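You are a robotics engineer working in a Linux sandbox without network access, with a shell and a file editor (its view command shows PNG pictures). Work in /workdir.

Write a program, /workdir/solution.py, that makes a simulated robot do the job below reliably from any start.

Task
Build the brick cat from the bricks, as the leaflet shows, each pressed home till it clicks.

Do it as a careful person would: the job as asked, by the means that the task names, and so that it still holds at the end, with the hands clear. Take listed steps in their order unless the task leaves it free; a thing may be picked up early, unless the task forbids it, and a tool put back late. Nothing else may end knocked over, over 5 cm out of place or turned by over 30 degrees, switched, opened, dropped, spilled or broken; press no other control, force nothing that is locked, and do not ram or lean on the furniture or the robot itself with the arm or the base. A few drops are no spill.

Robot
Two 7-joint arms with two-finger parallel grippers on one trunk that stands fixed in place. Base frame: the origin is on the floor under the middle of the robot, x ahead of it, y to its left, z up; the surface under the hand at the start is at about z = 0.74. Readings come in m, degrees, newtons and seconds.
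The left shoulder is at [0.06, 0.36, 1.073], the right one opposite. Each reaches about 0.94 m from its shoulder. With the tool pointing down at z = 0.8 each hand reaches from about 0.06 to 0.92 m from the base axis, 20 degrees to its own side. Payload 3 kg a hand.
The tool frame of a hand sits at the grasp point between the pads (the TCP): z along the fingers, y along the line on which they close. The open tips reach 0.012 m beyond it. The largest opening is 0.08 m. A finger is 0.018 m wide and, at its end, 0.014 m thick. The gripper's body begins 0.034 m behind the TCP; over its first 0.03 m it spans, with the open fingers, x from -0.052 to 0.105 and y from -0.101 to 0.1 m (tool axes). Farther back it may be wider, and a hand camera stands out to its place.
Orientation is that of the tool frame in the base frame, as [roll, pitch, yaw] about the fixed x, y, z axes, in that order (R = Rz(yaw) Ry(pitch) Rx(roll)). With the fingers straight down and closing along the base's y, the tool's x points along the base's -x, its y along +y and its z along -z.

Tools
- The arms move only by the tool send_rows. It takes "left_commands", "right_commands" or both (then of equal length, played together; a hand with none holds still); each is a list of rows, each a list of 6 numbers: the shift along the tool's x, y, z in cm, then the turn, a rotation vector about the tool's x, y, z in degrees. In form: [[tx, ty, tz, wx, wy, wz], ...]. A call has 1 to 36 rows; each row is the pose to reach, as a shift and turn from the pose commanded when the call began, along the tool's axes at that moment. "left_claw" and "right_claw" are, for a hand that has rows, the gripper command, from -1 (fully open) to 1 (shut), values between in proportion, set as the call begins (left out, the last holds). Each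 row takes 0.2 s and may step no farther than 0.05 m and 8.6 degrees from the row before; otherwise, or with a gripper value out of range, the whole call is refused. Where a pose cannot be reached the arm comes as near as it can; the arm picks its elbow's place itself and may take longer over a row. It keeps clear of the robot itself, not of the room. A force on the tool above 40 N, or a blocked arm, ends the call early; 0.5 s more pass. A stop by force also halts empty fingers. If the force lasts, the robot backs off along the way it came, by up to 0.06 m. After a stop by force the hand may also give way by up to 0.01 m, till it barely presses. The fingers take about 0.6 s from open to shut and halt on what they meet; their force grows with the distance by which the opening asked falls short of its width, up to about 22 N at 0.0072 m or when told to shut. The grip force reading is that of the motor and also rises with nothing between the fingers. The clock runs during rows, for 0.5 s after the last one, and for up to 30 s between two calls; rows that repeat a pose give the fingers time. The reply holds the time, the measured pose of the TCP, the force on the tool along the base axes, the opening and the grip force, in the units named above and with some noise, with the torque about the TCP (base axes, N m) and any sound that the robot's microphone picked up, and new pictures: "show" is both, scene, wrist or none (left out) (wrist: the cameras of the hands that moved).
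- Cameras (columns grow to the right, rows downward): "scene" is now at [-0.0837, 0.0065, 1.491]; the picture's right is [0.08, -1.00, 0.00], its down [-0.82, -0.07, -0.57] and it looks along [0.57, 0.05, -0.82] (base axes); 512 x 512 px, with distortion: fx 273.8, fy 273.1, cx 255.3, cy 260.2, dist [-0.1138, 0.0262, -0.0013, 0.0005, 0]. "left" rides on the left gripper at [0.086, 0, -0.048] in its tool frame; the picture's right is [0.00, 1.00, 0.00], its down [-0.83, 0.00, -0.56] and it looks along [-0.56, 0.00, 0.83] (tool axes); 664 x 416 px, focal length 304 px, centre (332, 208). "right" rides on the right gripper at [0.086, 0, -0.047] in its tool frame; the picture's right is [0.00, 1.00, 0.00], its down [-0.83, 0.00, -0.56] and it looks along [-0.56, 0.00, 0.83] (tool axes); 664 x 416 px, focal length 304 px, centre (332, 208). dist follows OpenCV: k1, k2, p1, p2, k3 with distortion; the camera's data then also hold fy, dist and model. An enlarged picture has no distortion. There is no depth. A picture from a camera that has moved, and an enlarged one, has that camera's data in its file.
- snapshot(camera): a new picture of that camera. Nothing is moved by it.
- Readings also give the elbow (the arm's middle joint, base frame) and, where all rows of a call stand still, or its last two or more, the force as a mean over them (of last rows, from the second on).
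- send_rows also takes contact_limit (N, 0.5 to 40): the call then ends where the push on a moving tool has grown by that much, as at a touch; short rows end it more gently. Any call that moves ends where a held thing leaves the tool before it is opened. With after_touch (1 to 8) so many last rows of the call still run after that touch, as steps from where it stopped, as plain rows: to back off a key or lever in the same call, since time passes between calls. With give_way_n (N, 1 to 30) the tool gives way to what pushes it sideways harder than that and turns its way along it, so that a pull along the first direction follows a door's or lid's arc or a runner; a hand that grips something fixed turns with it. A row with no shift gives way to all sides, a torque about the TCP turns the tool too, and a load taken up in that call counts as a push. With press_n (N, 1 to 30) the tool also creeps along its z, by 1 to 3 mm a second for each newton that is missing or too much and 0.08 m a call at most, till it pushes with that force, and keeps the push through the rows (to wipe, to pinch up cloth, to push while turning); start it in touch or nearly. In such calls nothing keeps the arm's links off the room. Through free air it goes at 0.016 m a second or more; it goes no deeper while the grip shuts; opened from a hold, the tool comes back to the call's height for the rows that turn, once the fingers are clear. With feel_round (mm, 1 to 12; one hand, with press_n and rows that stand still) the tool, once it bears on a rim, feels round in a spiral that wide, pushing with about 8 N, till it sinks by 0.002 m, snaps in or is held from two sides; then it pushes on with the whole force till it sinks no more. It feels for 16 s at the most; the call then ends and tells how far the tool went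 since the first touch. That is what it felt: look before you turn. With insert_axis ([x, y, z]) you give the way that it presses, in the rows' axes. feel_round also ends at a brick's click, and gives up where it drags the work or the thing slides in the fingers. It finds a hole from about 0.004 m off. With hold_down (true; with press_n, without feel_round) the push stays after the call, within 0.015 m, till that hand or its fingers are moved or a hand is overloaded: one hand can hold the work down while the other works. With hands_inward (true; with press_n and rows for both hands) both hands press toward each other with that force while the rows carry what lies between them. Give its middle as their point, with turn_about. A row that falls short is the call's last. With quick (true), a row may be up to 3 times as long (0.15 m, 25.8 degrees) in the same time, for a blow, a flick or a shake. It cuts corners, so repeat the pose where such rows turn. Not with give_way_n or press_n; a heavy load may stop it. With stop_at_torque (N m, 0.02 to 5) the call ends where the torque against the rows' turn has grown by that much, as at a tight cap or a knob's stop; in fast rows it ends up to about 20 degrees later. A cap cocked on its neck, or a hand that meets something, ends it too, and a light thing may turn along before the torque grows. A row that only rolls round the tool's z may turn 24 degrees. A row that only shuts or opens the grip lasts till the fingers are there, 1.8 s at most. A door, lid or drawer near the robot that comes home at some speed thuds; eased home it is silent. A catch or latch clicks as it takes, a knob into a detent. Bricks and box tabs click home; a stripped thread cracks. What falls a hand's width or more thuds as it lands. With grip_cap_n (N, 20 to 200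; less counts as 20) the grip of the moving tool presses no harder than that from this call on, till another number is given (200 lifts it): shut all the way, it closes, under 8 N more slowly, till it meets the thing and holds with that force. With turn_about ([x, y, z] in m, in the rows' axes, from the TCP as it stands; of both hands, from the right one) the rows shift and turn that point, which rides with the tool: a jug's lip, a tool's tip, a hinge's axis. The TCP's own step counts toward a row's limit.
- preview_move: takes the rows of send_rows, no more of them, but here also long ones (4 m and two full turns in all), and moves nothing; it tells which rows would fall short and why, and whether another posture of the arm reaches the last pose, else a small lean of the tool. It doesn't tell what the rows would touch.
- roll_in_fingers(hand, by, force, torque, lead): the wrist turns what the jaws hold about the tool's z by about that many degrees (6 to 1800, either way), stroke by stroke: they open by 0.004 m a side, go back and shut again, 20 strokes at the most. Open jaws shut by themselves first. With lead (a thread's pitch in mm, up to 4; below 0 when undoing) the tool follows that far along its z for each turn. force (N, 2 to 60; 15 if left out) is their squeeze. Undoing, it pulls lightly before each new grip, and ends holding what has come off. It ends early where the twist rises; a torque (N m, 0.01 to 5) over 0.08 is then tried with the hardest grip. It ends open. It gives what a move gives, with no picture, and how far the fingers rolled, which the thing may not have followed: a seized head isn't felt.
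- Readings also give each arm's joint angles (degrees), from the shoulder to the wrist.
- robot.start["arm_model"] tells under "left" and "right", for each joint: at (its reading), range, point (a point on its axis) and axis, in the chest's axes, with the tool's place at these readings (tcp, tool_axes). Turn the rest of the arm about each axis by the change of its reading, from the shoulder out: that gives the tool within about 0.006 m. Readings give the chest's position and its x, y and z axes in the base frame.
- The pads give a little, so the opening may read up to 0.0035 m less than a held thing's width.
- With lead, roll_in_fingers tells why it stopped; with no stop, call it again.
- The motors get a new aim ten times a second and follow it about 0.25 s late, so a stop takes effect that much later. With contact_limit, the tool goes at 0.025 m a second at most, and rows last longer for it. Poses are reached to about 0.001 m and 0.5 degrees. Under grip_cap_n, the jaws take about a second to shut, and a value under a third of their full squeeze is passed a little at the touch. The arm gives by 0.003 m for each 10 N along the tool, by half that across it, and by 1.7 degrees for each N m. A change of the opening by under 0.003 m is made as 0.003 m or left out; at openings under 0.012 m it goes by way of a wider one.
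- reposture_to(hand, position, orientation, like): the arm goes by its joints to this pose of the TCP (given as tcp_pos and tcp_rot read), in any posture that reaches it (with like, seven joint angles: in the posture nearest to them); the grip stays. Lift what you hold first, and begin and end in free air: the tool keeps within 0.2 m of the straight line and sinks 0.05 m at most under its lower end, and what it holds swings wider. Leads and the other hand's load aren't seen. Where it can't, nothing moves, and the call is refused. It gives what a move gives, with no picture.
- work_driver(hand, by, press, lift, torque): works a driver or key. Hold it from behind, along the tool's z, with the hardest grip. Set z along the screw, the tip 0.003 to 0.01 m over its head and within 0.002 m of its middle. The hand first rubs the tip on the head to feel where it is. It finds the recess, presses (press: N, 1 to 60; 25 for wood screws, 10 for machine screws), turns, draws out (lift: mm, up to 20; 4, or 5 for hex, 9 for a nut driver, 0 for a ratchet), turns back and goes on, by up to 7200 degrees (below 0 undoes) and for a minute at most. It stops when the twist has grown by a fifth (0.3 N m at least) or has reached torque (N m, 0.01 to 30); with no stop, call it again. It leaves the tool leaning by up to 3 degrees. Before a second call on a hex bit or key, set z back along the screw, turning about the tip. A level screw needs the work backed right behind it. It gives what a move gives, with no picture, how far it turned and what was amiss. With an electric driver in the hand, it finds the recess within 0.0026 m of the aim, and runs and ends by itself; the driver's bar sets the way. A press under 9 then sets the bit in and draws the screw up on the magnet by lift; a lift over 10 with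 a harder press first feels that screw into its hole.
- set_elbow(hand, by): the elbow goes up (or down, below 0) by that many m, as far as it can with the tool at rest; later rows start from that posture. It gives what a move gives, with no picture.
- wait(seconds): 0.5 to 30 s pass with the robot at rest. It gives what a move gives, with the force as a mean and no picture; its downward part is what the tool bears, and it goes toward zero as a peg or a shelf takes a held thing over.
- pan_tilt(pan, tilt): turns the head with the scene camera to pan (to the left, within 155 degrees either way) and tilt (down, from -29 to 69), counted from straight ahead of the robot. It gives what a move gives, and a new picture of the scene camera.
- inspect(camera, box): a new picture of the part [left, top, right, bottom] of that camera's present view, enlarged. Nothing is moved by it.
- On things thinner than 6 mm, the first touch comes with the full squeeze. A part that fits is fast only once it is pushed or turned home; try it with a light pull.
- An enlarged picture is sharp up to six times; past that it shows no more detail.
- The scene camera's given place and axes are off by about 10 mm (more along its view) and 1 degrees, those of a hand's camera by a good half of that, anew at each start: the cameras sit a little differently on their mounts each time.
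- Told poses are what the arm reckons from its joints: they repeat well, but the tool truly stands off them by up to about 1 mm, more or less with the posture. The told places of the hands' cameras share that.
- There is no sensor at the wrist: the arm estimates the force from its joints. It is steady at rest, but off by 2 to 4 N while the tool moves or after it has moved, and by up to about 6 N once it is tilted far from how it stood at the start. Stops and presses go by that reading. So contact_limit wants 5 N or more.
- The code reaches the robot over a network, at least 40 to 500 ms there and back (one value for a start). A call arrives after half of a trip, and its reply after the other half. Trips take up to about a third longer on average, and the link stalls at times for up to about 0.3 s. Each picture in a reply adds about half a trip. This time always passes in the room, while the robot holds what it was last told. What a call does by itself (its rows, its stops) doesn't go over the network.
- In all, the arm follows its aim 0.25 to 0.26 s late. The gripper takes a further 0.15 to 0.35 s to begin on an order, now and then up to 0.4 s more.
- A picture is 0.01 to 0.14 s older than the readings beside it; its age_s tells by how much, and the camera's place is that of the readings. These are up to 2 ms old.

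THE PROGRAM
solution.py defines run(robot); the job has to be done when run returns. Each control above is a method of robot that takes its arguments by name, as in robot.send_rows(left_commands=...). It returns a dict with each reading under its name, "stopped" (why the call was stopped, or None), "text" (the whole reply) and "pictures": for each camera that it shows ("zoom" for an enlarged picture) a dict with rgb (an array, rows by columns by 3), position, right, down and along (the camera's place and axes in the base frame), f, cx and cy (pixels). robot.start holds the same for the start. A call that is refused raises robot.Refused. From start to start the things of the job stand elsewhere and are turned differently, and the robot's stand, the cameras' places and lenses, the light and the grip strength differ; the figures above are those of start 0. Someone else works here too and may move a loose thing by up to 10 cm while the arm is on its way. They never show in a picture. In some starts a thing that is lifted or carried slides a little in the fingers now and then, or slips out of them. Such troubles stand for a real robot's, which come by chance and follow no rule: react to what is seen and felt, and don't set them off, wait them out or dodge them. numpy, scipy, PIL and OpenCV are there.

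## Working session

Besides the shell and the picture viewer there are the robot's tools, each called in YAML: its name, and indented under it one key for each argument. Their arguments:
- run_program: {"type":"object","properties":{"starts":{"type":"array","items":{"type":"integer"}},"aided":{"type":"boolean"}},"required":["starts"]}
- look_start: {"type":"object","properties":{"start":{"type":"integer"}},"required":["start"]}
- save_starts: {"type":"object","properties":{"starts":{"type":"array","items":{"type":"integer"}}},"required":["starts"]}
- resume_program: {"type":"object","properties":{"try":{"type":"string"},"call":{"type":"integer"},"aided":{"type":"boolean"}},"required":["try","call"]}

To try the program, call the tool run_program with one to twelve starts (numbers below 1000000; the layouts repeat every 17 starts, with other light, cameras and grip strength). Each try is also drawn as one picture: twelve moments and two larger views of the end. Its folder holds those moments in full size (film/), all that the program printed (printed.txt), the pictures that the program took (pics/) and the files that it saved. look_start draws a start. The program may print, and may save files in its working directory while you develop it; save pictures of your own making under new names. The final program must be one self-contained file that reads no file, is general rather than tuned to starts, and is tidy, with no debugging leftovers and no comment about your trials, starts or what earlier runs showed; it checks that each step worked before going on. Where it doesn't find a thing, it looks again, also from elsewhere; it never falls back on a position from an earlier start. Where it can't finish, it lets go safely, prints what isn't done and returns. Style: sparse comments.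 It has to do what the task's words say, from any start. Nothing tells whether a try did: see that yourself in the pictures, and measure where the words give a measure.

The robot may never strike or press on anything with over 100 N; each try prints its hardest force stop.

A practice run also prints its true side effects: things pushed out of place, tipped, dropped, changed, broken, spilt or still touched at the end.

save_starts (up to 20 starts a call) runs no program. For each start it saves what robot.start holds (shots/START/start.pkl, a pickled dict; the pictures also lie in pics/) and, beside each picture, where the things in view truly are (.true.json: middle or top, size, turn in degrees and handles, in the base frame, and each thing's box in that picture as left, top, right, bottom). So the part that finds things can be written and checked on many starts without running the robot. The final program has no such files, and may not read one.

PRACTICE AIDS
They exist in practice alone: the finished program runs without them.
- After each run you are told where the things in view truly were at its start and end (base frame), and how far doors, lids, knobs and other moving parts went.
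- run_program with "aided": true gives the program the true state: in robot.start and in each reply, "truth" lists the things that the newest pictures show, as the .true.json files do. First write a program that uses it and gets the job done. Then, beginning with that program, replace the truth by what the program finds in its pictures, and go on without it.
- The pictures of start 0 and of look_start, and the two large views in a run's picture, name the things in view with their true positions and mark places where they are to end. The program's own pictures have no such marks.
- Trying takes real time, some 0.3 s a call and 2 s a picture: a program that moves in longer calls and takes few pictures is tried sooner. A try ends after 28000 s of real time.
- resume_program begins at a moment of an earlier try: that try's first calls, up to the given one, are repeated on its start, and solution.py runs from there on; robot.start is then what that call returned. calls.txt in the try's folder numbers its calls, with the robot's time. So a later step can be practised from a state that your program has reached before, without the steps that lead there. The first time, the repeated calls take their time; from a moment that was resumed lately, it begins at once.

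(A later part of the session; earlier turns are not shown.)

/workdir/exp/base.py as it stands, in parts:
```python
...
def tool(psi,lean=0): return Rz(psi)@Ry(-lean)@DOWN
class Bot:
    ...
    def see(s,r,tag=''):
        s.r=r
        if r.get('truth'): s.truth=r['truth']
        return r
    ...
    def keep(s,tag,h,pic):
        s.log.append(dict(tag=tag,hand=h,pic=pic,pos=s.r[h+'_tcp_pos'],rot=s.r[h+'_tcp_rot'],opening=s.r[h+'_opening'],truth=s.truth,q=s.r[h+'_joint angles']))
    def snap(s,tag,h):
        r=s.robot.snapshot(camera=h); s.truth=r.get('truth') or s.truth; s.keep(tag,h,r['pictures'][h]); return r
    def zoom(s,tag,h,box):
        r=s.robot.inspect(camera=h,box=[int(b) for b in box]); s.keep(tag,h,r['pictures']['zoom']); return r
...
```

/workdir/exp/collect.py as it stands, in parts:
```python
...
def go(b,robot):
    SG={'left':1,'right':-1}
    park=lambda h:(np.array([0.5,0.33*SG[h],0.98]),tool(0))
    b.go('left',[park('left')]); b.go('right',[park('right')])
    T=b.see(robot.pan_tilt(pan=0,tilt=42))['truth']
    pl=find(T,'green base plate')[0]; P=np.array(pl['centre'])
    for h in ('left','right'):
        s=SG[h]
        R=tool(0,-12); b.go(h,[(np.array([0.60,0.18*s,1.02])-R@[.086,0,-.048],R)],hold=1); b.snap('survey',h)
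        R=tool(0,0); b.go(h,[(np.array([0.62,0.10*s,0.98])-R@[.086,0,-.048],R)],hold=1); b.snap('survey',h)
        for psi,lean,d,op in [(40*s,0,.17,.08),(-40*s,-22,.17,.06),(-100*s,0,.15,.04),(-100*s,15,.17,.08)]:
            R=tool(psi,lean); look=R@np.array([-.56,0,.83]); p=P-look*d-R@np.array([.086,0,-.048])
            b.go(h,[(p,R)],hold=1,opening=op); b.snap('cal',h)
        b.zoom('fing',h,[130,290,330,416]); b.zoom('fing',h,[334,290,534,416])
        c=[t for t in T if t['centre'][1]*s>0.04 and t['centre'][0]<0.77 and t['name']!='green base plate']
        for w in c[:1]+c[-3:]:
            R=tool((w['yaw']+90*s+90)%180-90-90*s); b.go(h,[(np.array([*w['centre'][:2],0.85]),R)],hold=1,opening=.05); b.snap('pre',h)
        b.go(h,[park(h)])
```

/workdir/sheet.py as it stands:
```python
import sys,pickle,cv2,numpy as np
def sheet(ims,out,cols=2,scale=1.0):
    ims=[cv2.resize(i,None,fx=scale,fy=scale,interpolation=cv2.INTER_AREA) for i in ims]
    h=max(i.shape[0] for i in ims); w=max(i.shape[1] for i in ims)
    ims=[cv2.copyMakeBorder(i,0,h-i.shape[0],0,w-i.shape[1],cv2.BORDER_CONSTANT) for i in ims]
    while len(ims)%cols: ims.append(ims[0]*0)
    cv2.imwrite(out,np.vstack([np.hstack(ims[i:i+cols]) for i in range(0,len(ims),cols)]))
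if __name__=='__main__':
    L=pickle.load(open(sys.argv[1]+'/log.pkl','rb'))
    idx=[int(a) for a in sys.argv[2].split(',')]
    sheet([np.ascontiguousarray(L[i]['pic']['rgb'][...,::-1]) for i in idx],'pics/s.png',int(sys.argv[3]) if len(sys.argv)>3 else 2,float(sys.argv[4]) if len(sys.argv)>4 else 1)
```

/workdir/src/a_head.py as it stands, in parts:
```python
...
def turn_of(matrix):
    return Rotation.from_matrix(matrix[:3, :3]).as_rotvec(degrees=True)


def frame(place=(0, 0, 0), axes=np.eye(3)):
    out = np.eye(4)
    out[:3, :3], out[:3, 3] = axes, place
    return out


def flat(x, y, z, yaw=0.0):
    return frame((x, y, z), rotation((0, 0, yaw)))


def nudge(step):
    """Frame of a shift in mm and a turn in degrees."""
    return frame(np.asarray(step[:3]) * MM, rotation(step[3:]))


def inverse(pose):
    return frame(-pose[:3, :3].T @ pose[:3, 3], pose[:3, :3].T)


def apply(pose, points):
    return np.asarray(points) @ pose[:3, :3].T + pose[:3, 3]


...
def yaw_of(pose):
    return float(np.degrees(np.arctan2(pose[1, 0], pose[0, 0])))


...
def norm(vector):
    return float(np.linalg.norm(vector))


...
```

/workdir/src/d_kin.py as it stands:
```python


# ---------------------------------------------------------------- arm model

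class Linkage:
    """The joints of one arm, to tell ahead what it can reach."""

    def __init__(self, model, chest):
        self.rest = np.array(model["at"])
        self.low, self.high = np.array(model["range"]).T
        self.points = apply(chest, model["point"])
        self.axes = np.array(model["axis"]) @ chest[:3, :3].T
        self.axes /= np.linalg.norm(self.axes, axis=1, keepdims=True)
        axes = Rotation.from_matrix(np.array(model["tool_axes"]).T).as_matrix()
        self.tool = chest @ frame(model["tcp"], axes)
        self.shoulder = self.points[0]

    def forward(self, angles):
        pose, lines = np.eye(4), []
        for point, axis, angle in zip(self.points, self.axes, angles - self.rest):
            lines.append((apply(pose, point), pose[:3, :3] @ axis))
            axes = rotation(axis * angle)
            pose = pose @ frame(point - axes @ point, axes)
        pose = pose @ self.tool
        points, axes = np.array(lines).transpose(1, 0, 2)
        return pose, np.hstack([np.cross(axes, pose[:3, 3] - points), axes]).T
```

```bash
cd /workdir; rm src/d_kin.py; cat > src/b_parts.py <<'E'


# ---------------------------------------------------------------- parts and leaflet

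PITCH, BRICK, PLATE = 16 * MM, 19.2 * MM, 6.4 * MM
PLAY = 0.1 * MM
STUD_HEIGHT, STUD_RADIUS, STUD_BORE = 4.2 * MM, 4.6 * MM, 3.2 * MM
SLOPE_LIP = 3.4 * MM


class Solid:
    """A convex body, given by its corners."""

    def __init__(self, corners):
        self.corners = np.array(corners, float)
        planes = ConvexHull(self.corners).equations
        self.planes = planes[np.unique(planes.round(5) + 0.0, axis=0, return_index=True)[1]]

    def distance(self, points):
        """At most the distance of each point from the body; below zero inside it."""
        return (points @ self.planes[:, :3].T + self.planes[:, 3]).max(axis=-1)

    def hides(self, points, eye, margin=-0.2 * MM):
        height = points @ self.planes[:, :3].T + self.planes[:, 3] - margin
        rate = (eye - points) @ self.planes[:, :3].T
        crossing = -height / np.where(np.abs(rate) < 1e-12, 1e-12, rate)
        enter = np.where(rate < -1e-12, crossing, 0).max(axis=1)
        leave = np.where(rate >= -1e-12, crossing, 1).min(axis=1)
        return enter < leave

    def edges(self):
        on = np.abs(self.corners @ self.planes[:, :3].T + self.planes[:, 3]) < 1e-6
        return [(self.corners[i], self.corners[j])
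                for i, j in itertools.combinations(range(len(on)), 2) if (on[i] & on[j]).sum() >= 2]


def box(xs, ys, zs):
    return Solid(list(itertools.product(xs, ys, zs)))


def along_edges(edges, spacing):
    """Points on straight edges, with the edges' directions."""
    points, ways = [], []
    for a, b in edges:
        count = max(2, round(norm(b - a) / spacing))
        points.append(a + np.outer((np.arange(count) + 0.5) / count, b - a))
        ways.append(np.tile((b - a) / norm(b - a), (count, 1)))
    return np.vstack(points), np.vstack(ways)


class Shape:
    """A kind of part. Its frame lies in the middle of its underside, x along its length."""

    def __init__(self, name, colour, length, width, height, studs=True, sloped=False):
        self.name, self.colour, self.height, self.sloped = name, colour, height, sloped
        self.size = np.array([length * PITCH - 2 * PLAY, width * PITCH - 2 * PLAY, height])
        self.period = 360 if sloped else 90 if length == width else 180
        x, y = self.size[:2] / 2
        top = [(-x, height), (0, height), (x, SLOPE_LIP)] if sloped else [(-x, height), (x, height)]
        self.solid = Solid([(a, b, c) for a, c in top + [(-x, 0), (x, 0)] for b in (-y, y)])
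        cells = itertools.product(np.arange(1 if sloped else length) - (length - 1) / 2,
                                  np.arange(width) - (width - 1) / 2)
        self.studs = PITCH * np.array(list(cells) if studs else []).reshape(-1, 2)
        self.top = height + STUD_HEIGHT * studs
        self.hull = Solid(np.vstack([self.solid.corners] + [
            box(a + STUD_RADIUS * np.array([-1, 1]), b + STUD_RADIUS * np.array([-1, 1]), [height, self.top]).corners
            for a, b in self.studs]))
        self.points, self.ways = self._outline()

    def _outline(self):
        points, ways = map(lambda a: [a], along_edges(self.solid.edges(), 1.6 * MM))
        for radius, count in ((STUD_RADIUS, 16), (STUD_BORE, 14)):
            angle = (np.arange(count) + 0.5) * 2 * np.pi / count
            out = np.c_[np.cos(angle), np.sin(angle), np.zeros(count)]
            for stud in self.studs:
                points.append(np.r_[stud, self.top] + radius * out)
                ways.append(np.cross(UP, out))
        return np.vstack(points), np.vstack(ways)

    def hides(self, points, eye):
        hidden = self.solid.hides(points, eye)
        if len(self.studs):
            ray = eye - points
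            rise = np.where(np.abs(ray[:, 2]) < 1e-9, 1e-9, ray[:, 2])
            ends = (np.array([[self.height], [self.top - 0.1 * MM]]) - points[:, 2]) / rise
            first, last = np.clip(np.sort(ends, axis=0), 0, 1)[:, :, None]
            offset = self.studs - points[:, None, :2]
            level = ray[:, None, :2]
            nearest = np.clip((offset * level).sum(2) / ((level ** 2).sum(2) + 1e-12), first, last)
            miss = np.linalg.norm(offset - nearest[:, :, None] * level, axis=2)
            hidden |= ((miss < STUD_RADIUS + 0.3 * MM) & (last > first)).any(axis=1)
        return hidden


BASE = Shape("green base plate", "green", 8, 4, PLATE)
WHITE_2X2 = Shape("white 2x2 brick", "white", 2, 2, BRICK)
WHITE_1X2 = Shape("white 1x2 brick", "white", 2, 1, BRICK)
ORANGE_2X6 = Shape("orange 2x6 brick", "orange", 6, 2, BRICK)
ORANGE_2X4 = Shape("orange 2x4 brick", "orange", 4, 2, BRICK)
ORANGE_2X3 = Shape("orange 2x3 brick", "orange", 3, 2, BRICK)
RED_PLATE = Shape("red 2x2 plate", "red", 2, 2, PLATE)
BROWN_1X2 = Shape("brown 1x2 brick", "brown", 2, 1, BRICK)
BROWN_SLOPE = Shape("brown sloped brick", "brown", 2, 1, BRICK, sloped=True)
PINK_TILE = Shape("pink tile", "pink", 2, 1, PLATE, studs=False)
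E
cat > src/c_view.py <<'E'


# ---------------------------------------------------------------- pictures and model fitting

class View:
    """One picture, with the camera's pose as told and its correction on the mount."""

    def __init__(self, picture, mount=np.eye(4)):
        axes = np.c_[picture["right"], picture["down"], picture["along"]]
        self.told = frame(picture["position"], Rotation.from_matrix(axes).as_matrix())
        self.camera = self.told @ mount
        self.focal, self.centre = picture["f"], np.array([picture["cx"], picture["cy"]]) - 0.5
        self.rgb = np.asarray(picture["rgb"], np.float32)
        self.size = np.array(self.rgb.shape[1::-1])
        self.smooth = cv2.GaussianBlur(np.sqrt(self.rgb + 12) * 20, (0, 0), 0.7)
        self._edge_maps = {}

    def pixels(self, local):
        """Pixels of points given in the camera's own frame."""
        return local[..., :2] / np.maximum(local[..., 2:], 5 * MM) * self.focal + self.centre

    def project(self, points):
        return self.pixels(apply(inverse(self.camera), points))

    def inside(self, pixels, border=3):
        return ((pixels >= border) & (pixels < self.size - border)).all(axis=-1)

    def on_level(self, pixels, z):
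        rays = np.c_[(np.atleast_2d(pixels) - self.centre) / self.focal, np.ones(len(np.atleast_2d(pixels)))]
        rays = rays @ self.camera[:3, :3].T
        return self.camera[:3, 3] + rays * (z - self.camera[2, 3]) / np.minimum(rays[:, 2:], -1e-3)

    def normals(self, local, ways):
        run = self.pixels(local + 0.1 * MM * ways) - self.pixels(local)
        run /= np.linalg.norm(run, axis=-1, keepdims=True) + 1e-12
        return np.stack([-run[..., 1], run[..., 0]], axis=-1)

    def edge_map(self, spread):
        """Edge strength, levelled against the local contrast, with twice the edge's angle as its phase."""
        spread = round(2 ** (round(2 * np.log2(max(spread, 0.5))) / 2), 2)
        if spread not in self._edge_maps:
            image = cv2.GaussianBlur(self.smooth, (0, 0), max(0.3, 0.3 * spread))
            gx, gy = (cv2.Scharr(image, cv2.CV_32F, *order) / 32 for order in ((1, 0), (0, 1)))
            power = (gx * gx + gy * gy).sum(axis=2)
            level = 0.5 * power + cv2.GaussianBlur(power, (0, 0), 2 + spread) + 2.5 * np.median(power) + 0.5
            parts = np.dstack([(gx * gx - gy * gy).sum(axis=2) / level, 2 * (gx * gy).sum(axis=2) / level])
            parts = cv2.GaussianBlur(parts, (0, 0), 0.6 * spread)
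            parts[[0, -1]] = parts[:, [0, -1]] = 0
            self._edge_maps[spread] = parts[..., 0] + 1j * parts[..., 1]
        return self._edge_maps[spread]

    def support(self, local, normals, spread):
        """How well the picture's edges bear out each model point, from about -1 to 1."""
        at = np.clip(np.rint(self.pixels(local)), 0, self.size - 1).astype(int)
        phase = (normals[..., 0] - 1j * normals[..., 1]) ** 2
        return (self.edge_map(spread)[at[..., 1], at[..., 0]] * phase).real

    def find_edges(self, pixels, normals, reach):
        """The offset along each normal to the likeliest edge, and how distinct that edge is."""
        steps = np.arange(-np.ceil(2.5 * reach) - 2, np.ceil(2.5 * reach) + 2.1, 0.5, dtype=np.float32)
        profile = 0
        for aside in (-1.2, 0, 1.2):
            at = (pixels + aside * normals[:, ::-1] * (1, -1))[:, None] + steps[:, None] * normals[:, None]
            profile = profile + cv2.remap(self.smooth, at.astype(np.float32), None, cv2.INTER_LINEAR,
                                          borderMode=cv2.BORDER_REPLICATE) / 3
        slope = np.linalg.norm(profile[:, 2:] - profile[:, :-2], axis=2)
        mid, before, after, steps = slope[:, 1:-1], slope[:, :-2], slope[:, 2:], steps[2:-2]
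        strength = mid / (mid + 0.5 * mid.max(axis=1, keepdims=True) + 4)
        merit = strength * np.exp(-0.5 * (steps / reach) ** 2) * ((mid >= before) & (mid > after))
        best = (np.arange(len(mid)), merit.argmax(axis=1))
        bend = np.minimum(before[best] - 2 * mid[best] + after[best], -1e-6)
        offset = steps[best[1]] + 0.5 * np.clip(0.5 * (before[best] - after[best]) / bend, -0.5, 0.5)
        return offset, (merit[best] > 0) * mid[best] ** 2 / (mid[best] ** 2 + 36)


class Sighting:
    """The edges of a body that one picture should show. Bodies are lists of (shape, pose)."""

    def __init__(self, view, body, pose, blockers=()):
        self.view = view
        points = np.vstack([apply(at, shape.points) for shape, at in body])
        ways = np.vstack([shape.ways @ at[:3, :3].T for shape, at in body])
        world, eye = apply(pose, points), view.camera[:3, 3]
        seen = view.inside(view.project(world))
        self.share = seen.mean()
        for shape, at in [(shape, pose @ at) for shape, at in body] + list(blockers):
            back = inverse(at)
            seen[seen] = ~shape.hides(apply(back, world[seen]), apply(back, eye))
        self.points, self.ways = points[seen], ways[seen]
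        self.scale = view.focal * MM / max(norm(world[seen].mean(axis=0) - eye), 0.02) if seen.any() else 1.0

    def scores(self, poses, spread, most=None):
        """Mean edge support for each of many poses of the body in the base frame; spread in mm."""
        if not len(self.points):
            return np.zeros(len(poses))
        pick = np.linspace(0, len(self.points) - 1, min(most or len(self.points), len(self.points))).astype(int)
        points, ways = self.points[pick].astype(np.float32), self.ways[pick].astype(np.float32)
        poses = (inverse(self.view.camera) @ np.asarray(poses)).astype(np.float32)
        out = []
        for chunk in np.array_split(poses, len(poses) // 500 + 1):
            axes = chunk[:, :3, :3].transpose(0, 2, 1)
            local = points @ axes + chunk[:, None, :3, 3]
            normals = self.view.normals(local, ways @ axes)
            out.append(self.view.support(local, normals, spread * self.scale).mean(axis=1))
        return np.concatenate(out)

    def score(self, pose):
        return float(self.scores([pose], 0.25)[0])


def fit(sightings, placer, sigmas, reaches=(0.9, 0.6, 0.4, 0.3, 0.2, 0.2)):
    """Moves models onto the pictures' edges.

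    placer(x) gives each sighting's body in its camera's frame, sigmas how far each x may stray
    from zero, and reaches how far (mm) each round searches. Returns x and its standard errors.
    """
    sigmas = np.asarray(sigmas, float)
    x, normal = np.zeros(len(sigmas)), np.diag(sigmas ** -2.0)
    for reach in reaches:
        poses = placer(x)
        varied = [placer(x + 0.01 * unit) for unit in np.eye(len(x))]
        normal, pull = np.diag(sigmas ** -2.0), -x / sigmas ** 2
        for i, sight in enumerate(sightings):
            if len(sight.points) < 5:
                continue
            view, local = sight.view, apply(poses[i], sight.points)
            pixels, normals = view.pixels(local), view.normals(local, sight.ways @ poses[i][:3, :3].T)
            within = max(reach * sight.scale, 0.8)
            offset, weight = view.find_edges(pixels, normals, within)
            weight = weight * view.inside(pixels) / (1 + (offset / within) ** 2) ** 2
            weight /= 1.0 + (0.3 * sight.scale) ** 2
            rates = np.stack([((view.pixels(apply(other[i], sight.points)) - pixels) * normals).sum(axis=1)
                              for other in varied], axis=1) / 0.01
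            normal += rates.T @ (rates * weight[:, None])
            pull += rates.T @ (offset * weight)
        x += np.linalg.solve(normal, pull)
    return x, np.sqrt(np.diag(np.linalg.inv(normal)))


def spread_of(*ranges):
    """All combinations of the values from -limit to limit, for each (limit, step)."""
    axes = [np.arange(-round(limit / step), round(limit / step) + 1) * step for limit, step in ranges]
    return np.stack(np.meshgrid(*axes, indexing="ij"), axis=-1).reshape(-1, len(axes))


def slid(pose, moves):
    """The pose slid by each row of (x mm, y mm, z mm, yaw) along the base axes."""
    out = np.tile(pose, (len(moves), 1, 1))
    out[:, :3, :3] = Rotation.from_euler("z", moves[:, 3:], degrees=True).as_matrix() @ pose[:3, :3]
    out[:, :3, 3] += moves[:, :3] * MM
    return out
E
cat > dev.py <<'E'
import pickle,glob,sys,time
exec(''.join(open(f).read() for f in sorted(glob.glob('/workdir/src/*.py'))))
from sheet import sheet
np.set_printoptions(precision=2,suppress=True,linewidth=170)
def load(run): return pickle.load(open(glob.glob(f'/workdir/runs/{run}*/log.pkl')[0],'rb'))
def tcp(l): return frame(l['pos'],Rotation.from_euler('xyz',l['rot'],degrees=True).as_matrix())
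def draw(view,items,k=1,gain=1.0):
    im=cv2.resize(np.clip(view.rgb[...,::-1]*gain,0,255).astype(np.uint8),None,fx=k,fy=k,interpolation=cv2.INTER_CUBIC)
    for j,(s,pose) in enumerate(items):
        for u,v in view.project(apply(pose,s.points)): cv2.circle(im,(int(((u+.5)*k-.5)*16),int(((v+.5)*k-.5)*16)),12,[(255,0,255),(0,255,255),(255,255,0)][j%3],-1,cv2.LINE_AA,4)
    return im
E
cat > t1.py <<'E'
from dev import *
L=load('006'); P0=flat(0.701,-0.032,0.74,-108); body=[(BASE,np.eye(4))]
ims=[]
for i in range(10):
    v=View(L[i]['pic']); t=time.time()
    s=Sighting(v,body,P0); c=slid(P0,spread_of((12,1.5),(12,1.5),(12,4),(2,2))); sc=s.scores(c,1.5,250); P=c[sc.argmax()]
    c=slid(P,spread_of((1.5,.5),(1.5,.5),(3,1),(1.5,.5))); sc=s.scores(c,.5,250); P=c[sc.argmax()]
    s=Sighting(v,body,P); Ci=inverse(v.camera)
    x,e=fit([s],lambda x:[Ci@P@nudge(x)],[5,5,5,2,2,2]); Q=P@nudge(x)
    print(i,(Q[:3,3]-P0[:3,3])*1e3,turn_of(Q@inverse(P0)),e,round(sc.max(),2),round(s.score(Q),2),round(time.time()-t,2))
    if i==3: ims.append(draw(v,[(s,Q)],2))
cv2.imwrite('pics/s.png',ims[0])
E
python3 t1.py
```

```text
0 [-1.89 -0.85 11.34] [ 0.41 -0.03  0.02] [0.05 0.11 0.14 0.16 0.14 0.09] 0.71 0.76 0.29
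1 [-2.28 -0.92 11.1 ] [ 0.31  0.2  -0.01] [0.03 0.07 0.09 0.1  0.09 0.06] 0.66 0.77 0.28
2 [-0.04 -2.58 10.74] [ 0.25  0.06 -0.08] [0.09 0.04 0.12 0.17 0.11 0.05] 0.72 0.82 0.28
3 [-0.14 -2.57 10.92] [ 0.15  0.12 -0.03] [0.09 0.03 0.12 0.12 0.08 0.04] 0.63 0.78 0.3
4 [ 2.26 -0.45 10.84] [-0.18 -0.09 -0.14] [0.04 0.09 0.11 0.14 0.12 0.08] 0.68 0.79 0.29
5 [ 2.37 -0.47 10.97] [-0.26 -0.13 -0.08] [0.03 0.06 0.07 0.09 0.08 0.05] 0.63 0.77 0.32
6 [ 0.84 -1.94 11.3 ] [ 0.48 -0.08 -0.01] [0.04 0.06 0.14 0.24 0.18 0.06] 0.82 0.88 0.28
7 [ 0.76 -1.84 11.3 ] [ 0.27  0.04 -0.08] [0.02 0.04 0.09 0.15 0.11 0.04] 0.73 0.82 0.31
8 [ 1.1   1.66 11.45] [-0.01 -0.58 -0.18] [0.06 0.06 0.21 0.39 0.24 0.06] 0.75 0.78 0.28
9 [ 0.97  1.6  11.1 ] [-0.02  0.05 -0.13] [0.03 0.04 0.13 0.24 0.14 0.03] 0.76 0.88 0.3
```

View /workdir/pics/s.png

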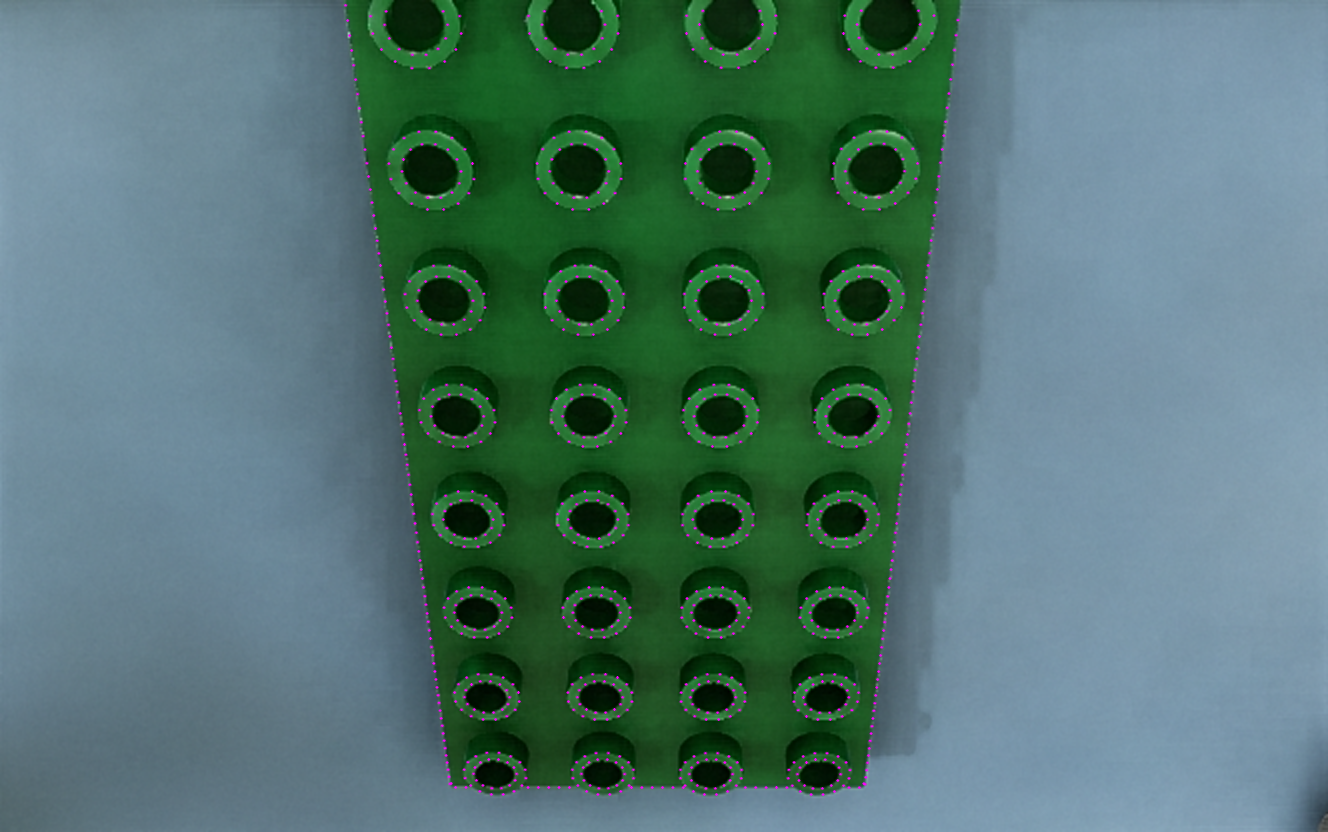

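```bash
cd /workdir; cat > t2.py <<'E'
from dev import *
def dims(v,shape,P):
    s=Sighting(v,[(shape,np.eye(4))],P); Ci=inverse(v.camera); p0=s.points.copy()
    ring=p0[:,2]>shape.height+1e-3
    d=p0[:,None,:2]-shape.studs; k=np.linalg.norm(d,axis=2).argmin(1); d=d[np.arange(len(d)),k]; r=np.linalg.norm(d,axis=1); rad=np.c_[d/r[:,None],0*r]
    out=ring&(r>4e-3); inn=ring&~out
    ed=np.c_[np.sign(p0[:,:2])*(np.abs(p0[:,:2])>shape.size[:2]/2-1e-5),0*r]*~ring[:,None]
    modes=[rad*out[:,None],UP*out[:,None],rad*inn[:,None],UP*inn[:,None],ed]
    def pts(x): return apply(Ci@P@nudge(x[:6]),p0+sum(m*a*MM for m,a in zip(modes,x[6:])))
    x=np.zeros(11)
    for reach in (.5,.4,.3,.2,.2,.2):
        l=pts(x); px=v.pixels(l); n=v.normals(l,s.ways@(Ci@P)[:3,:3].T); w_=max(reach*s.scale,.8)
        o,w=v.find_edges(px,n,w_); w=w/(1+(o/w_)**2)**2
        J=np.stack([((v.pixels(pts(x+.01*u))-px)*n).sum(1)/.01 for u in np.eye(11)],1)
        x+=np.linalg.solve(J.T@(J*w[:,None])+np.eye(11)*.1,J.T@(o*w))
    return x,np.sqrt((w*o*o).sum()/w.sum())/s.scale
def lock(v,P0):
    body=[(BASE,np.eye(4))]
    s=Sighting(v,body,P0); c=slid(P0,spread_of((12,1.5),(12,1.5),(16,4),(2,2))); sc=s.scores(c,1.5,250); P=c[sc.argmax()]
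    c=slid(P,spread_of((1.5,.5),(1.5,.5),(3,1),(1.5,.5))); sc=s.scores(c,.5,250); P=c[sc.argmax()]
    s=Sighting(v,body,P); Ci=inverse(v.camera)
    x,e=fit([s],lambda x:[Ci@P@nudge(x)],[5,5,5,2,2,2]); return P@nudge(x)
if __name__=='__main__':
    for run,idx in (('006',range(10)),('009_start11',[2]),('009_start33',[2]),('009_start35',[2]),('009_start10',[2]),('009_start8',[2])):
        L=load(run)
        for i in idx:
            t=[t for t in L[i]['truth'] if t['name']=='green base plate'][0]; v=View(L[i]['pic'])
            P0=flat(*t['centre'][:2],.74,t['yaw']); P=lock(v,P0); x,rms=dims(v,BASE,P); print(run,i,x[6:],round(rms,3),(P[:3,3]-P0[:3,3])*1e3)
E
python3 t2.py
python3 - <<'E'
s=open('/workdir/exp/collect.py').read()
s=s.replace("[(40*s,0,.17,.08),(-40*s,-22,.17,.06),(-100*s,0,.15,.04),(-100*s,15,.17,.08)]","[(40*s,0,.17,.08),(-25*s,20,.2,.06),(-90*s,0,.15,.04),(-140*s,0,.17,.08)]")
s=s.replace("        b.zoom('fing',h,[130","        b.zoom('fing',h,[130").replace("for w in c[:1]+c[-3:]:","for w in c[:1]+c[-2:]:")
s=s.replace("        b.go(h,[park(h)])\n","""        if h=='right' and robot.start['truth'][0]['centre'][0]==0.732:
            R=tool(90); b.go(h,[(P+[0,-.04,.11],R)],hold=1)
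            for row in ([0]*6,[0]*6,[.05,0,0,0,0,0],[0,.05,0,0,0,0],[0,0,2,0,0,0],[0,0,0,0,0,.5],[-.1,0,0,0,0,0],[0,0,-2,0,0,0]):
                r=b.see(robot.send_rows(right_commands=[row],show='wrist')); b.keep('st_move',h,r['pictures'][h]); b.log[-1]['row']=row
                b.see(robot.wait(seconds=1)); b.snap('st_wait',h)
        b.go(h,[park(h)])
""")
open('/workdir/exp/collect.py','w').write(s)
E
cat exp/base.py exp/collect.py > solution.py
```

```text
006 0 [-0.02 -0.   -0.45  0.01 -0.26] 0.122 [-1.89 -0.85 11.34]
006 1 [ 0.02 -0.02 -0.31  0.04 -0.24] 0.059 [-2.28 -0.92 11.1 ]
006 2 [-0.02 -0.09 -0.4   0.   -0.28] 0.1 [-0.04 -2.58 10.74]
006 3 [ 0.02 -0.01 -0.3   0.02 -0.23] 0.05 [-0.14 -2.57 10.92]
006 4 [-0.04 -0.04 -0.44 -0.   -0.24] 0.11 [ 2.26 -0.45 10.84]
006 5 [ 0.   -0.09 -0.31 -0.09 -0.26] 0.057 [ 2.37 -0.47 10.97]
006 6 [-0.04  0.48 -0.36  0.52 -0.02] 0.122 [ 0.84 -1.94 11.3 ]
006 7 [ 0.01  0.02 -0.27  0.11 -0.16] 0.062 [ 0.76 -1.84 11.3 ]
006 8 [-0.09 -0.29 -0.44 -0.29 -0.22] 0.13 [ 1.1   1.66 11.45]
006 9 [-0.02 -0.18 -0.27 -0.19 -0.15] 0.069 [ 0.97  1.6  11.1 ]
009_start11 2 [ 0.1   0.24 -0.55  0.4  -0.24] 0.146 [ 1.33 -4.34 -1.4 ]
009_start33 2 [ 0.02  0.03 -0.48  0.2  -0.28] 0.152 [-3.41 -0.78  5.15]
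009_start35 2 [ 0.07  0.22 -0.54  0.51 -0.09] 0.145 [-10.68  -5.96   3.56]
009_start10 2 [ 0.08 -0.02 -0.56  0.17 -0.37] 0.146 [ 2.48 -0.46  0.72]
009_start8 2 [ 0.05  0.06 -0.45  0.19 -0.25] 0.137 [-3.79 -7.01 -2.64]
```

run_program:
  starts: [33,11,35]
  aided: true

```text
start 33: the program ran to its end; ended at 74 s after 70 calls; force stops 0; side effects: none; picture: runs/010_start33/film.png
truly, at the start (base frame, m): green base plate middle [0.732, -0.023, 0.745], turned -112.0 degrees; white two-by-two brick middle [0.721, -0.197, 0.752], turned 116.0 degrees; white two-by-two brick middle [0.638, 0.071, 0.752], turned 55.0 degrees; orange two-by-six brick middle [0.837, -0.061, 0.752], turned 89.0 degrees; orange two-by-four brick middle [0.791, -0.264, 0.752], turned 85.0 degrees; white two-by-two brick middle [0.698, 0.116, 0.752], turned 102.0 degrees; red two-by-two building plate middle [0.778, 0.187, 0.745], turned 89.0 degrees; brown one-by-two brick middle [0.614, -0.049, 0.752], turned 114.0 degrees; orange two-by-three brick middle [0.925, 0.277, 0.752], turned 61.0 degrees; white one-by-two brick middle [0.654, 0.291, 0.752], turned 80.0 degrees; orange two-by-four brick middle [0.587, 0.271, 0.752], turned -82.0 degrees; pink one-by-two building tile middle [0.577, -0.1, 0.743], turned -67.0 degrees; brown one-by-two sloped brick middle [0.647, 0.153, 0.752], turned 86.0 degrees; brown one-by-two sloped brick middle [0.715, 0.189, 0.752], turned 124.0 degrees
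truly, at the end (base frame, m): green base plate middle [0.732, -0.023, 0.745], turned -112.0 degrees; white two-by-two brick middle [0.721, -0.197, 0.752], turned 116.0 degrees; white two-by-two brick middle [0.638, 0.071, 0.752], turned 55.0 degrees; orange two-by-six brick middle [0.837, -0.061, 0.752], turned 89.0 degrees; orange two-by-four brick middle [0.791, -0.264, 0.752], turned 85.0 degrees; white two-by-two brick middle [0.698, 0.116, 0.752], turned 102.0 degrees; red two-by-two building plate middle [0.778, 0.187, 0.745], turned 89.0 degrees; brown one-by-two brick middle [0.614, -0.049, 0.752], turned 114.0 degrees; orange two-by-three brick middle [0.925, 0.277, 0.752], turned 61.0 degrees; white one-by-two brick middle [0.654, 0.291, 0.752], turned 80.0 degrees; orange two-by-four brick middle [0.587, 0.271, 0.752], turned -82.0 degrees; pink one-by-two building tile middle [0.577, -0.1, 0.743], turned -67.0 degrees; brown one-by-two sloped brick middle [0.647, 0.153, 0.752], turned 86.0 degrees; brown one-by-two sloped brick middle [0.715, 0.189, 0.752], turned 124.0 degrees

start 11: the program ran to its end; ended at 67 s after 45 calls; force stops 0; side effects: none; picture: runs/010_start11/film.png
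truly, at the start (base frame, m): green base plate middle [0.686, -0.006, 0.745], turned -78.0 degrees; white two-by-two brick middle [0.708, -0.185, 0.752], turned 60.0 degrees; white two-by-two brick middle [0.817, 0.092, 0.752], turned 87.0 degrees; orange two-by-six brick middle [0.819, -0.088, 0.752], turned 105.0 degrees; orange two-by-four brick middle [0.773, -0.271, 0.752], turned 82.0 degrees; white two-by-two brick middle [0.818, 0.167, 0.752], turned 84.0 degrees; red two-by-two building plate middle [0.742, 0.184, 0.745], turned 103.0 degrees; brown one-by-two brick middle [0.638, -0.157, 0.752], turned 83.0 degrees; orange two-by-three brick middle [0.763, 0.358, 0.752], turned 86.0 degrees; white one-by-two brick middle [0.584, 0.308, 0.752], turned 67.0 degrees; orange two-by-four brick middle [0.717, 0.273, 0.752], turned -79.0 degrees; pink one-by-two building tile middle [0.64, -0.223, 0.743], turned -82.0 degrees; brown one-by-two sloped brick middle [0.752, 0.111, 0.752], turned 82.0 degrees; brown one-by-two sloped brick middle [0.659, 0.269, 0.752], turned 125.0 degrees
truly, at the end (base frame, m): green base plate middle [0.686, -0.006, 0.745], turned -78.0 degrees; white two-by-two brick middle [0.708, -0.185, 0.752], turned 60.0 degrees; white two-by-two brick middle [0.817, 0.092, 0.752], turned 87.0 degrees; orange two-by-six brick middle [0.819, -0.088, 0.752], turned 105.0 degrees; orange two-by-four brick middle [0.773, -0.271, 0.752], turned 82.0 degrees; white two-by-two brick middle [0.818, 0.167, 0.752], turned 84.0 degrees; red two-by-two building plate middle [0.742, 0.184, 0.745], turned 103.0 degrees; brown one-by-two brick middle [0.638, -0.157, 0.752], turned 83.0 degrees; orange two-by-three brick middle [0.763, 0.358, 0.752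], turned 86.0 degrees; white one-by-two brick middle [0.584, 0.308, 0.752], turned 67.0 degrees; orange two-by-four brick middle [0.717, 0.273, 0.752], turned -79.0 degrees; pink one-by-two building tile middle [0.64, -0.223, 0.743], turned -82.0 degrees; brown one-by-two sloped brick middle [0.752, 0.111, 0.752], turned 82.0 degrees; brown one-by-two sloped brick middle [0.659, 0.269, 0.752], turned 125.0 degrees

start 35: the program ran to its end; ended at 47 s after 45 calls; force stops 0; side effects: none; picture: runs/010_start35/film.png
truly, at the start (base frame, m): green base plate middle [0.692, -0.029, 0.745], turned -107.0 degrees; white two-by-two brick middle [0.788, -0.029, 0.752], turned 86.0 degrees; white two-by-two brick middle [0.68, 0.076, 0.752], turned 82.0 degrees; orange two-by-six brick middle [0.789, -0.233, 0.752], turned 98.0 degrees; orange two-by-four brick middle [0.787, -0.121, 0.752], turned 105.0 degrees; white two-by-two brick middle [0.762, 0.21, 0.752], turned 54.0 degrees; red two-by-two building plate middle [0.785, 0.271, 0.745], turned 93.0 degrees; brown one-by-two brick middle [0.732, -0.168, 0.752], turned 110.0 degrees; orange two-by-three brick middle [0.883, 0.296, 0.752], turned 117.0 degrees; white one-by-two brick middle [0.629, 0.328, 0.752], turned 93.0 degrees; orange two-by-four brick middle [0.712, 0.302, 0.752], turned -59.0 degrees; pink one-by-two building tile middle [0.565, -0.08, 0.743], turned -99.0 degrees; brown one-by-two sloped brick middle [0.592, 0.049, 0.752], turned 53.0 degrees; brown one-by-two sloped brick middle [0.708, 0.222, 0.752], turned 71.0 degrees
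truly, at the end (base frame, m): green base plate middle [0.692, -0.029, 0.745], turned -107.0 degrees; white two-by-two brick middle [0.788, -0.029, 0.752], turned 86.0 degrees; white two-by-two brick middle [0.68, 0.076, 0.752], turned 82.0 degrees; orange two-by-six brick middle [0.789, -0.233, 0.752], turned 98.0 degrees; orange two-by-four brick middle [0.787, -0.121, 0.752], turned 105.0 degrees; white two-by-two brick middle [0.762, 0.21, 0.752], turned 54.0 degrees; red two-by-two building plate middle [0.785, 0.271, 0.745], turned 93.0 degrees; brown one-by-two brick middle [0.732, -0.168, 0.752], turned 110.0 degrees; orange two-by-three brick middle [0.883, 0.296, 0.752], turned 117.0 degrees; white one-by-two brick middle [0.629, 0.328, 0.752], turned 93.0 degrees; orange two-by-four brick middle [0.712, 0.302, 0.752], turned -59.0 degrees; pink one-by-two building tile middle [0.565, -0.08, 0.743], turned -99.0 degrees; brown one-by-two sloped brick middle [0.592, 0.049, 0.752], turned 53.0 degrees; brown one-by-two sloped brick middle [0.708, 0.222, 0.752], turned 71.0 degrees
```

```bash
cd /workdir; sed -i 's/^PLAY = 0.1 \* MM/PLAY = 0.2 * MM/; s/4.2 \* MM, 4.6 \* MM, 3.2 \* MM/4.2 * MM, 4.6 * MM, 2.95 * MM/' src/b_parts.py
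python3 - <<'E'
s=open('/workdir/src/c_view.py').read()
s=s.replace("self.smooth = cv2.GaussianBlur(np.sqrt(self.rgb + 12) * 20, (0, 0), 0.7)","self.smooth = cv2.GaussianBlur(self.rgb, (0, 0), 0.7)")
open('/workdir/src/c_view.py','w').write(s)
E
cat > t3.py <<'E'
from t2 import *
NOM=frame((.086,0,-.048),Rotation.from_euler('zyx',[90,-34.22,0],degrees=True).as_matrix())
body=[(BASE,np.eye(4))]
def calib(Ls,usetcp=False):
    S=[];rel=[];told=[]
    for l in Ls:
        t=[t for t in l['truth'] if t['name']=='green base plate'][0]; v=View(l['pic'])
        P0=flat(*t['centre'][:2],.74,t['yaw']); P=lock(v,P0); rel.append(inverse(v.camera)@P); told.append(tcp(l)@NOM if usetcp else v.told)
    from scipy.optimize import least_squares
    def res(x):
        P=slid(P0,np.array([x[6:10]]))[0]; out=[]
        for c,r in zip(told,rel):
            Q=c@nudge(x[:6])@r; out+=[*(Q[:3,3]-P[:3,3])*1e3/.4,*turn_of(Q@inverse(P))/.15]
        return np.r_[out,x[:3]/10,x[3:6]]
    r=least_squares(res,np.zeros(10)); e=np.sqrt(np.diag(np.linalg.inv(r.jac.T@r.jac)))
    f=r.fun[:-6].reshape(-1,6)*[.4,.4,.4,.15,.15,.15]
    return r.x,e,f
if __name__=='__main__':
  for run in ('006','010_start33','010_start11','010_start35'):
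    L=load(run)
    for h in SIDE:
        Ls=[l for l in L if l['tag'] in('cal','calz') and l['hand']==h]
        if not Ls: continue
        for u in (0,1):
            x,e,f=calib(Ls,u); print(run,h,'tcp' if u else 'cam',x,np.sqrt((f**2).mean(0)))
  print(e)
  L=load('010_start33'); x,e,f=calib([l for l in L if l['tag']=='cal' and l['hand']=='right']); M=nudge(x[:6]); P=None
  for l in L:
    if l['tag'][:2]!='st': continue
    v=View(l['pic'],M)
    if P is None: P=lock(v,flat(.732,-.023,.74,-112)); T0=v.told@inverse(NOM); P=flat(*P[:3,3],yaw_of(P))
    s=Sighting(v,body,P); Ci=inverse(v.camera); y,_=fit([s],lambda x:[Ci@P@nudge(x)],[5,5,5,.01,.01,2]); Q=P@nudge(y)
    a=inverse(T0)@v.told@inverse(NOM); b=inverse(T0)@tcp(l); c=inverse(T0)@P@inverse(Q)@v.told@inverse(NOM)
    print(l['tag'],l.get('row',''),'\n   cam',a[:3,3]*1e3,turn_of(a),'tcp',b[:3,3]*1e3,turn_of(b),'vis',c[:3,3]*1e3,turn_of(c)[2].round(2))
E
python3 t3.py
```

```text
006 right cam [ 0.79 -3.93  9.93 -0.03 -0.03 -0.35 -0.06 -0.35  1.13  0.23] [0.19 0.16 0.19 0.12 0.17 0.05]
006 right tcp [ 0.76 -4.11 10.8  -0.01 -0.02 -0.35  0.15  0.11  0.08  0.31] [0.18 0.09 0.25 0.13 0.2  0.06]
010_start33 left cam [-2.3   1.15  8.25  0.19 -0.07  0.05  1.85  0.63 -0.57 -0.03] [0.09 0.15 0.22 0.13 0.09 0.04]
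010_start33 left tcp [-2.46  1.43  8.37  0.21  0.02 -0.06  0.73  0.49  0.6   0.03] [0.12 0.12 0.27 0.15 0.12 0.05]
010_start33 right cam [-3.73 -0.9  -4.38  0.25 -0.34  0.59 -0.06  0.42 -1.17 -0.28] [0.02 0.03 0.08 0.11 0.14 0.02]
010_start33 right tcp [-3.76  0.43 -5.2   0.24 -0.31  0.54  0.14  0.23  0.   -0.21] [0.04 0.08 0.03 0.11 0.09 0.04]
010_start11 left cam [ 4.25  2.89 -0.22  0.07 -0.23 -0.    0.48 -0.43  0.83 -0.16] [0.1  0.07 0.14 0.12 0.19 0.05]
010_start11 left tcp [ 4.58  2.76  0.22  0.09 -0.31  0.05  0.23  0.89  1.6  -0.29] [0.08 0.03 0.06 0.15 0.19 0.13]
010_start11 right cam [-0.44 -1.88  7.16 -0.47 -0.33 -0.29 -0.22  0.63  0.14 -0.13] [0.05 0.1  0.09 0.07 0.07 0.04]
010_start11 right tcp [-0.76 -2.51  8.36 -0.47 -0.13 -0.53 -0.52  0.34 -1.37  0.17] [0.09 0.24 0.17 0.08 0.08 0.09]
010_start35 left cam [-4.04  6.63 11.31 -0.28  0.11 -0.02  1.08 -0.75 -0.94  0.15] [0.1  0.15 0.21 0.14 0.13 0.02]
010_start35 left tcp [-3.94  6.82 11.53 -0.28  0.    0.14 -0.21 -0.11  0.16 -0.05] [0.1  0.08 0.07 0.14 0.14 0.06]
010_start35 right cam [-1.56 -0.08  8.84  0.61 -0.48 -0.46 -0.13 -0.22  0.69 -0.1 ] [0.03 0.08 0.18 0.08 0.13 0.02]
010_start35 right tcp [-1.44 -0.14  9.31  0.6  -0.52 -0.4  -0.3  -0.58  0.   -0.2 ] [0.06 0.08 0.15 0.09 0.13 0.01]
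[0.78 0.92 1.15 0.07 0.26 0.33 0.24 0.22 1.44 0.41]
st_move [0, 0, 0, 0, 0, 0] 
   cam [-0.  0. -0.] [-0. -0.  0.] tcp [ 0.46 -0.15  0.23] [ 0.06 -0.05  0.04] vis [-0.11  0.01  0.1 ] 0.01
st_wait  
   cam [-0.11  0.01 -0.01] [-0.01 -0.01 -0.  ] tcp [ 0.46 -0.15  0.23] [ 0.06 -0.05  0.04] vis [-0.13  0.03  0.16] 0.02
st_move [0, 0, 0, 0, 0, 0] 
   cam [-0.11  0.01 -0.01] [-0.01 -0.01 -0.  ] tcp [ 0.46 -0.15  0.23] [ 0.06 -0.05  0.04] vis [-0.1   0.01  0.1 ] 0.01
st_wait  
   cam [-0.1   0.01 -0.  ] [-0.01 -0.   -0.  ] tcp [ 0.46 -0.15  0.23] [ 0.06 -0.05  0.04] vis [-0.14  0.02  0.11] 0.01
st_move [0.05, 0, 0, 0, 0, 0] 
   cam [-0.1   0.01 -0.  ] [-0.01 -0.   -0.  ] tcp [ 0.46 -0.15  0.23] [ 0.06 -0.05  0.04] vis [-0.13  0.02  0.13] 0.01
st_wait  
   cam [-0.1   0.01 -0.  ] [-0.01 -0.   -0.  ] tcp [ 0.36 -0.15  0.23] [ 0.06 -0.05  0.04] vis [-0.14  0.03  0.16] 0.02
st_move [0, 0.05, 0, 0, 0, 0] 
   cam [-0.1   0.01 -0.  ] [-0.01 -0.   -0.  ] tcp [ 0.46 -0.15  0.23] [ 0.06 -0.05  0.04] vis [-0.13  0.02  0.13] 0.02
st_wait  
   cam [-0.11  0.01 -0.01] [-0.01 -0.01 -0.  ] tcp [ 0.46 -0.15  0.23] [ 0.06 -0.05  0.04] vis [-0.13  0.02  0.12] 0.02
st_move [0, 0, 2, 0, 0, 0] 
   cam [ 0.28 -0.39 19.59] [-0.03 -0.01 -0.  ] tcp [ 1.04 -0.47 19.93] [ 0.06 -0.05  0.04] vis [-0.1  -0.16 19.6 ] 0.01
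st_wait  
   cam [ 0.38 -0.28 19.59] [-0.04 -0.01 -0.01] tcp [ 1.14 -0.37 19.93] [ 0.06 -0.05  0.04] vis [ 0.37 -0.12 19.9 ] 0.03
st_move [0, 0, 0, 0, 0, 0.5] 
   cam [ 0.49 -0.17 19.81] [-0.02  0.    0.51] tcp [ 1.14 -0.37 19.93] [ 0.06 -0.05  0.54] vis [ 0.38 -0.09 19.94] 0.55
st_wait  
   cam [ 0.49 -0.14 19.81] [-0.02  0.    0.49] tcp [ 1.14 -0.37 19.93] [ 0.06 -0.05  0.54] vis [ 0.38 -0.1  19.94] 0.52
st_move [-0.1, 0, 0, 0, 0, 0] 
   cam [-0.71 -0.06 19.61] [-0.01  0.01  0.5 ] tcp [-0.16 -0.28 19.93] [ 0.06 -0.05  0.54] vis [-0.69 -0.09 19.92] 0.53
st_wait  
   cam [-0.61 -0.06 19.61] [-0.01  0.01  0.5 ] tcp [-0.16 -0.28 19.93] [ 0.06 -0.05  0.54] vis [-0.64 -0.08 19.96] 0.55
st_move [0, 0, -2, 0, 0, 0] 
   cam [-0.29 -0.11 -0.09] [-0.03  0.    0.49] tcp [ 0.06 -0.25  0.13] [ 0.06 -0.05  0.54] vis [-0.82  0.02 -0.81] 0.46
st_wait  
   cam [-0.5  -0.22 -0.2 ] [-0.03 -0.    0.49] tcp [-0.14 -0.26  0.03] [ 0.06 -0.05  0.54] vis [-0.64 -0.14 -0.1 ] 0.54
```

```bash
cd /workdir
python3 - <<'E'
from dev import *
ims=[]
for run,h,k in (('010_start11','right',0),('010_start11','left',0),('010_start33','right',0),('010_start35','left',1)):
    ims.append([l for l in load(run) if l['tag']=='survey' and l['hand']==h][k])
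ims+=[[l for l in load('010_start11') if l['tag']=='pre' and l['hand']=='right'][0],[l for l in load('010_start35') if l['tag']=='pre' and l['hand']=='left'][0]]
sheet([l['pic']['rgb'][...,::-1].copy() for l in ims],'pics/s.png')
E
```

```text
(no output)
```

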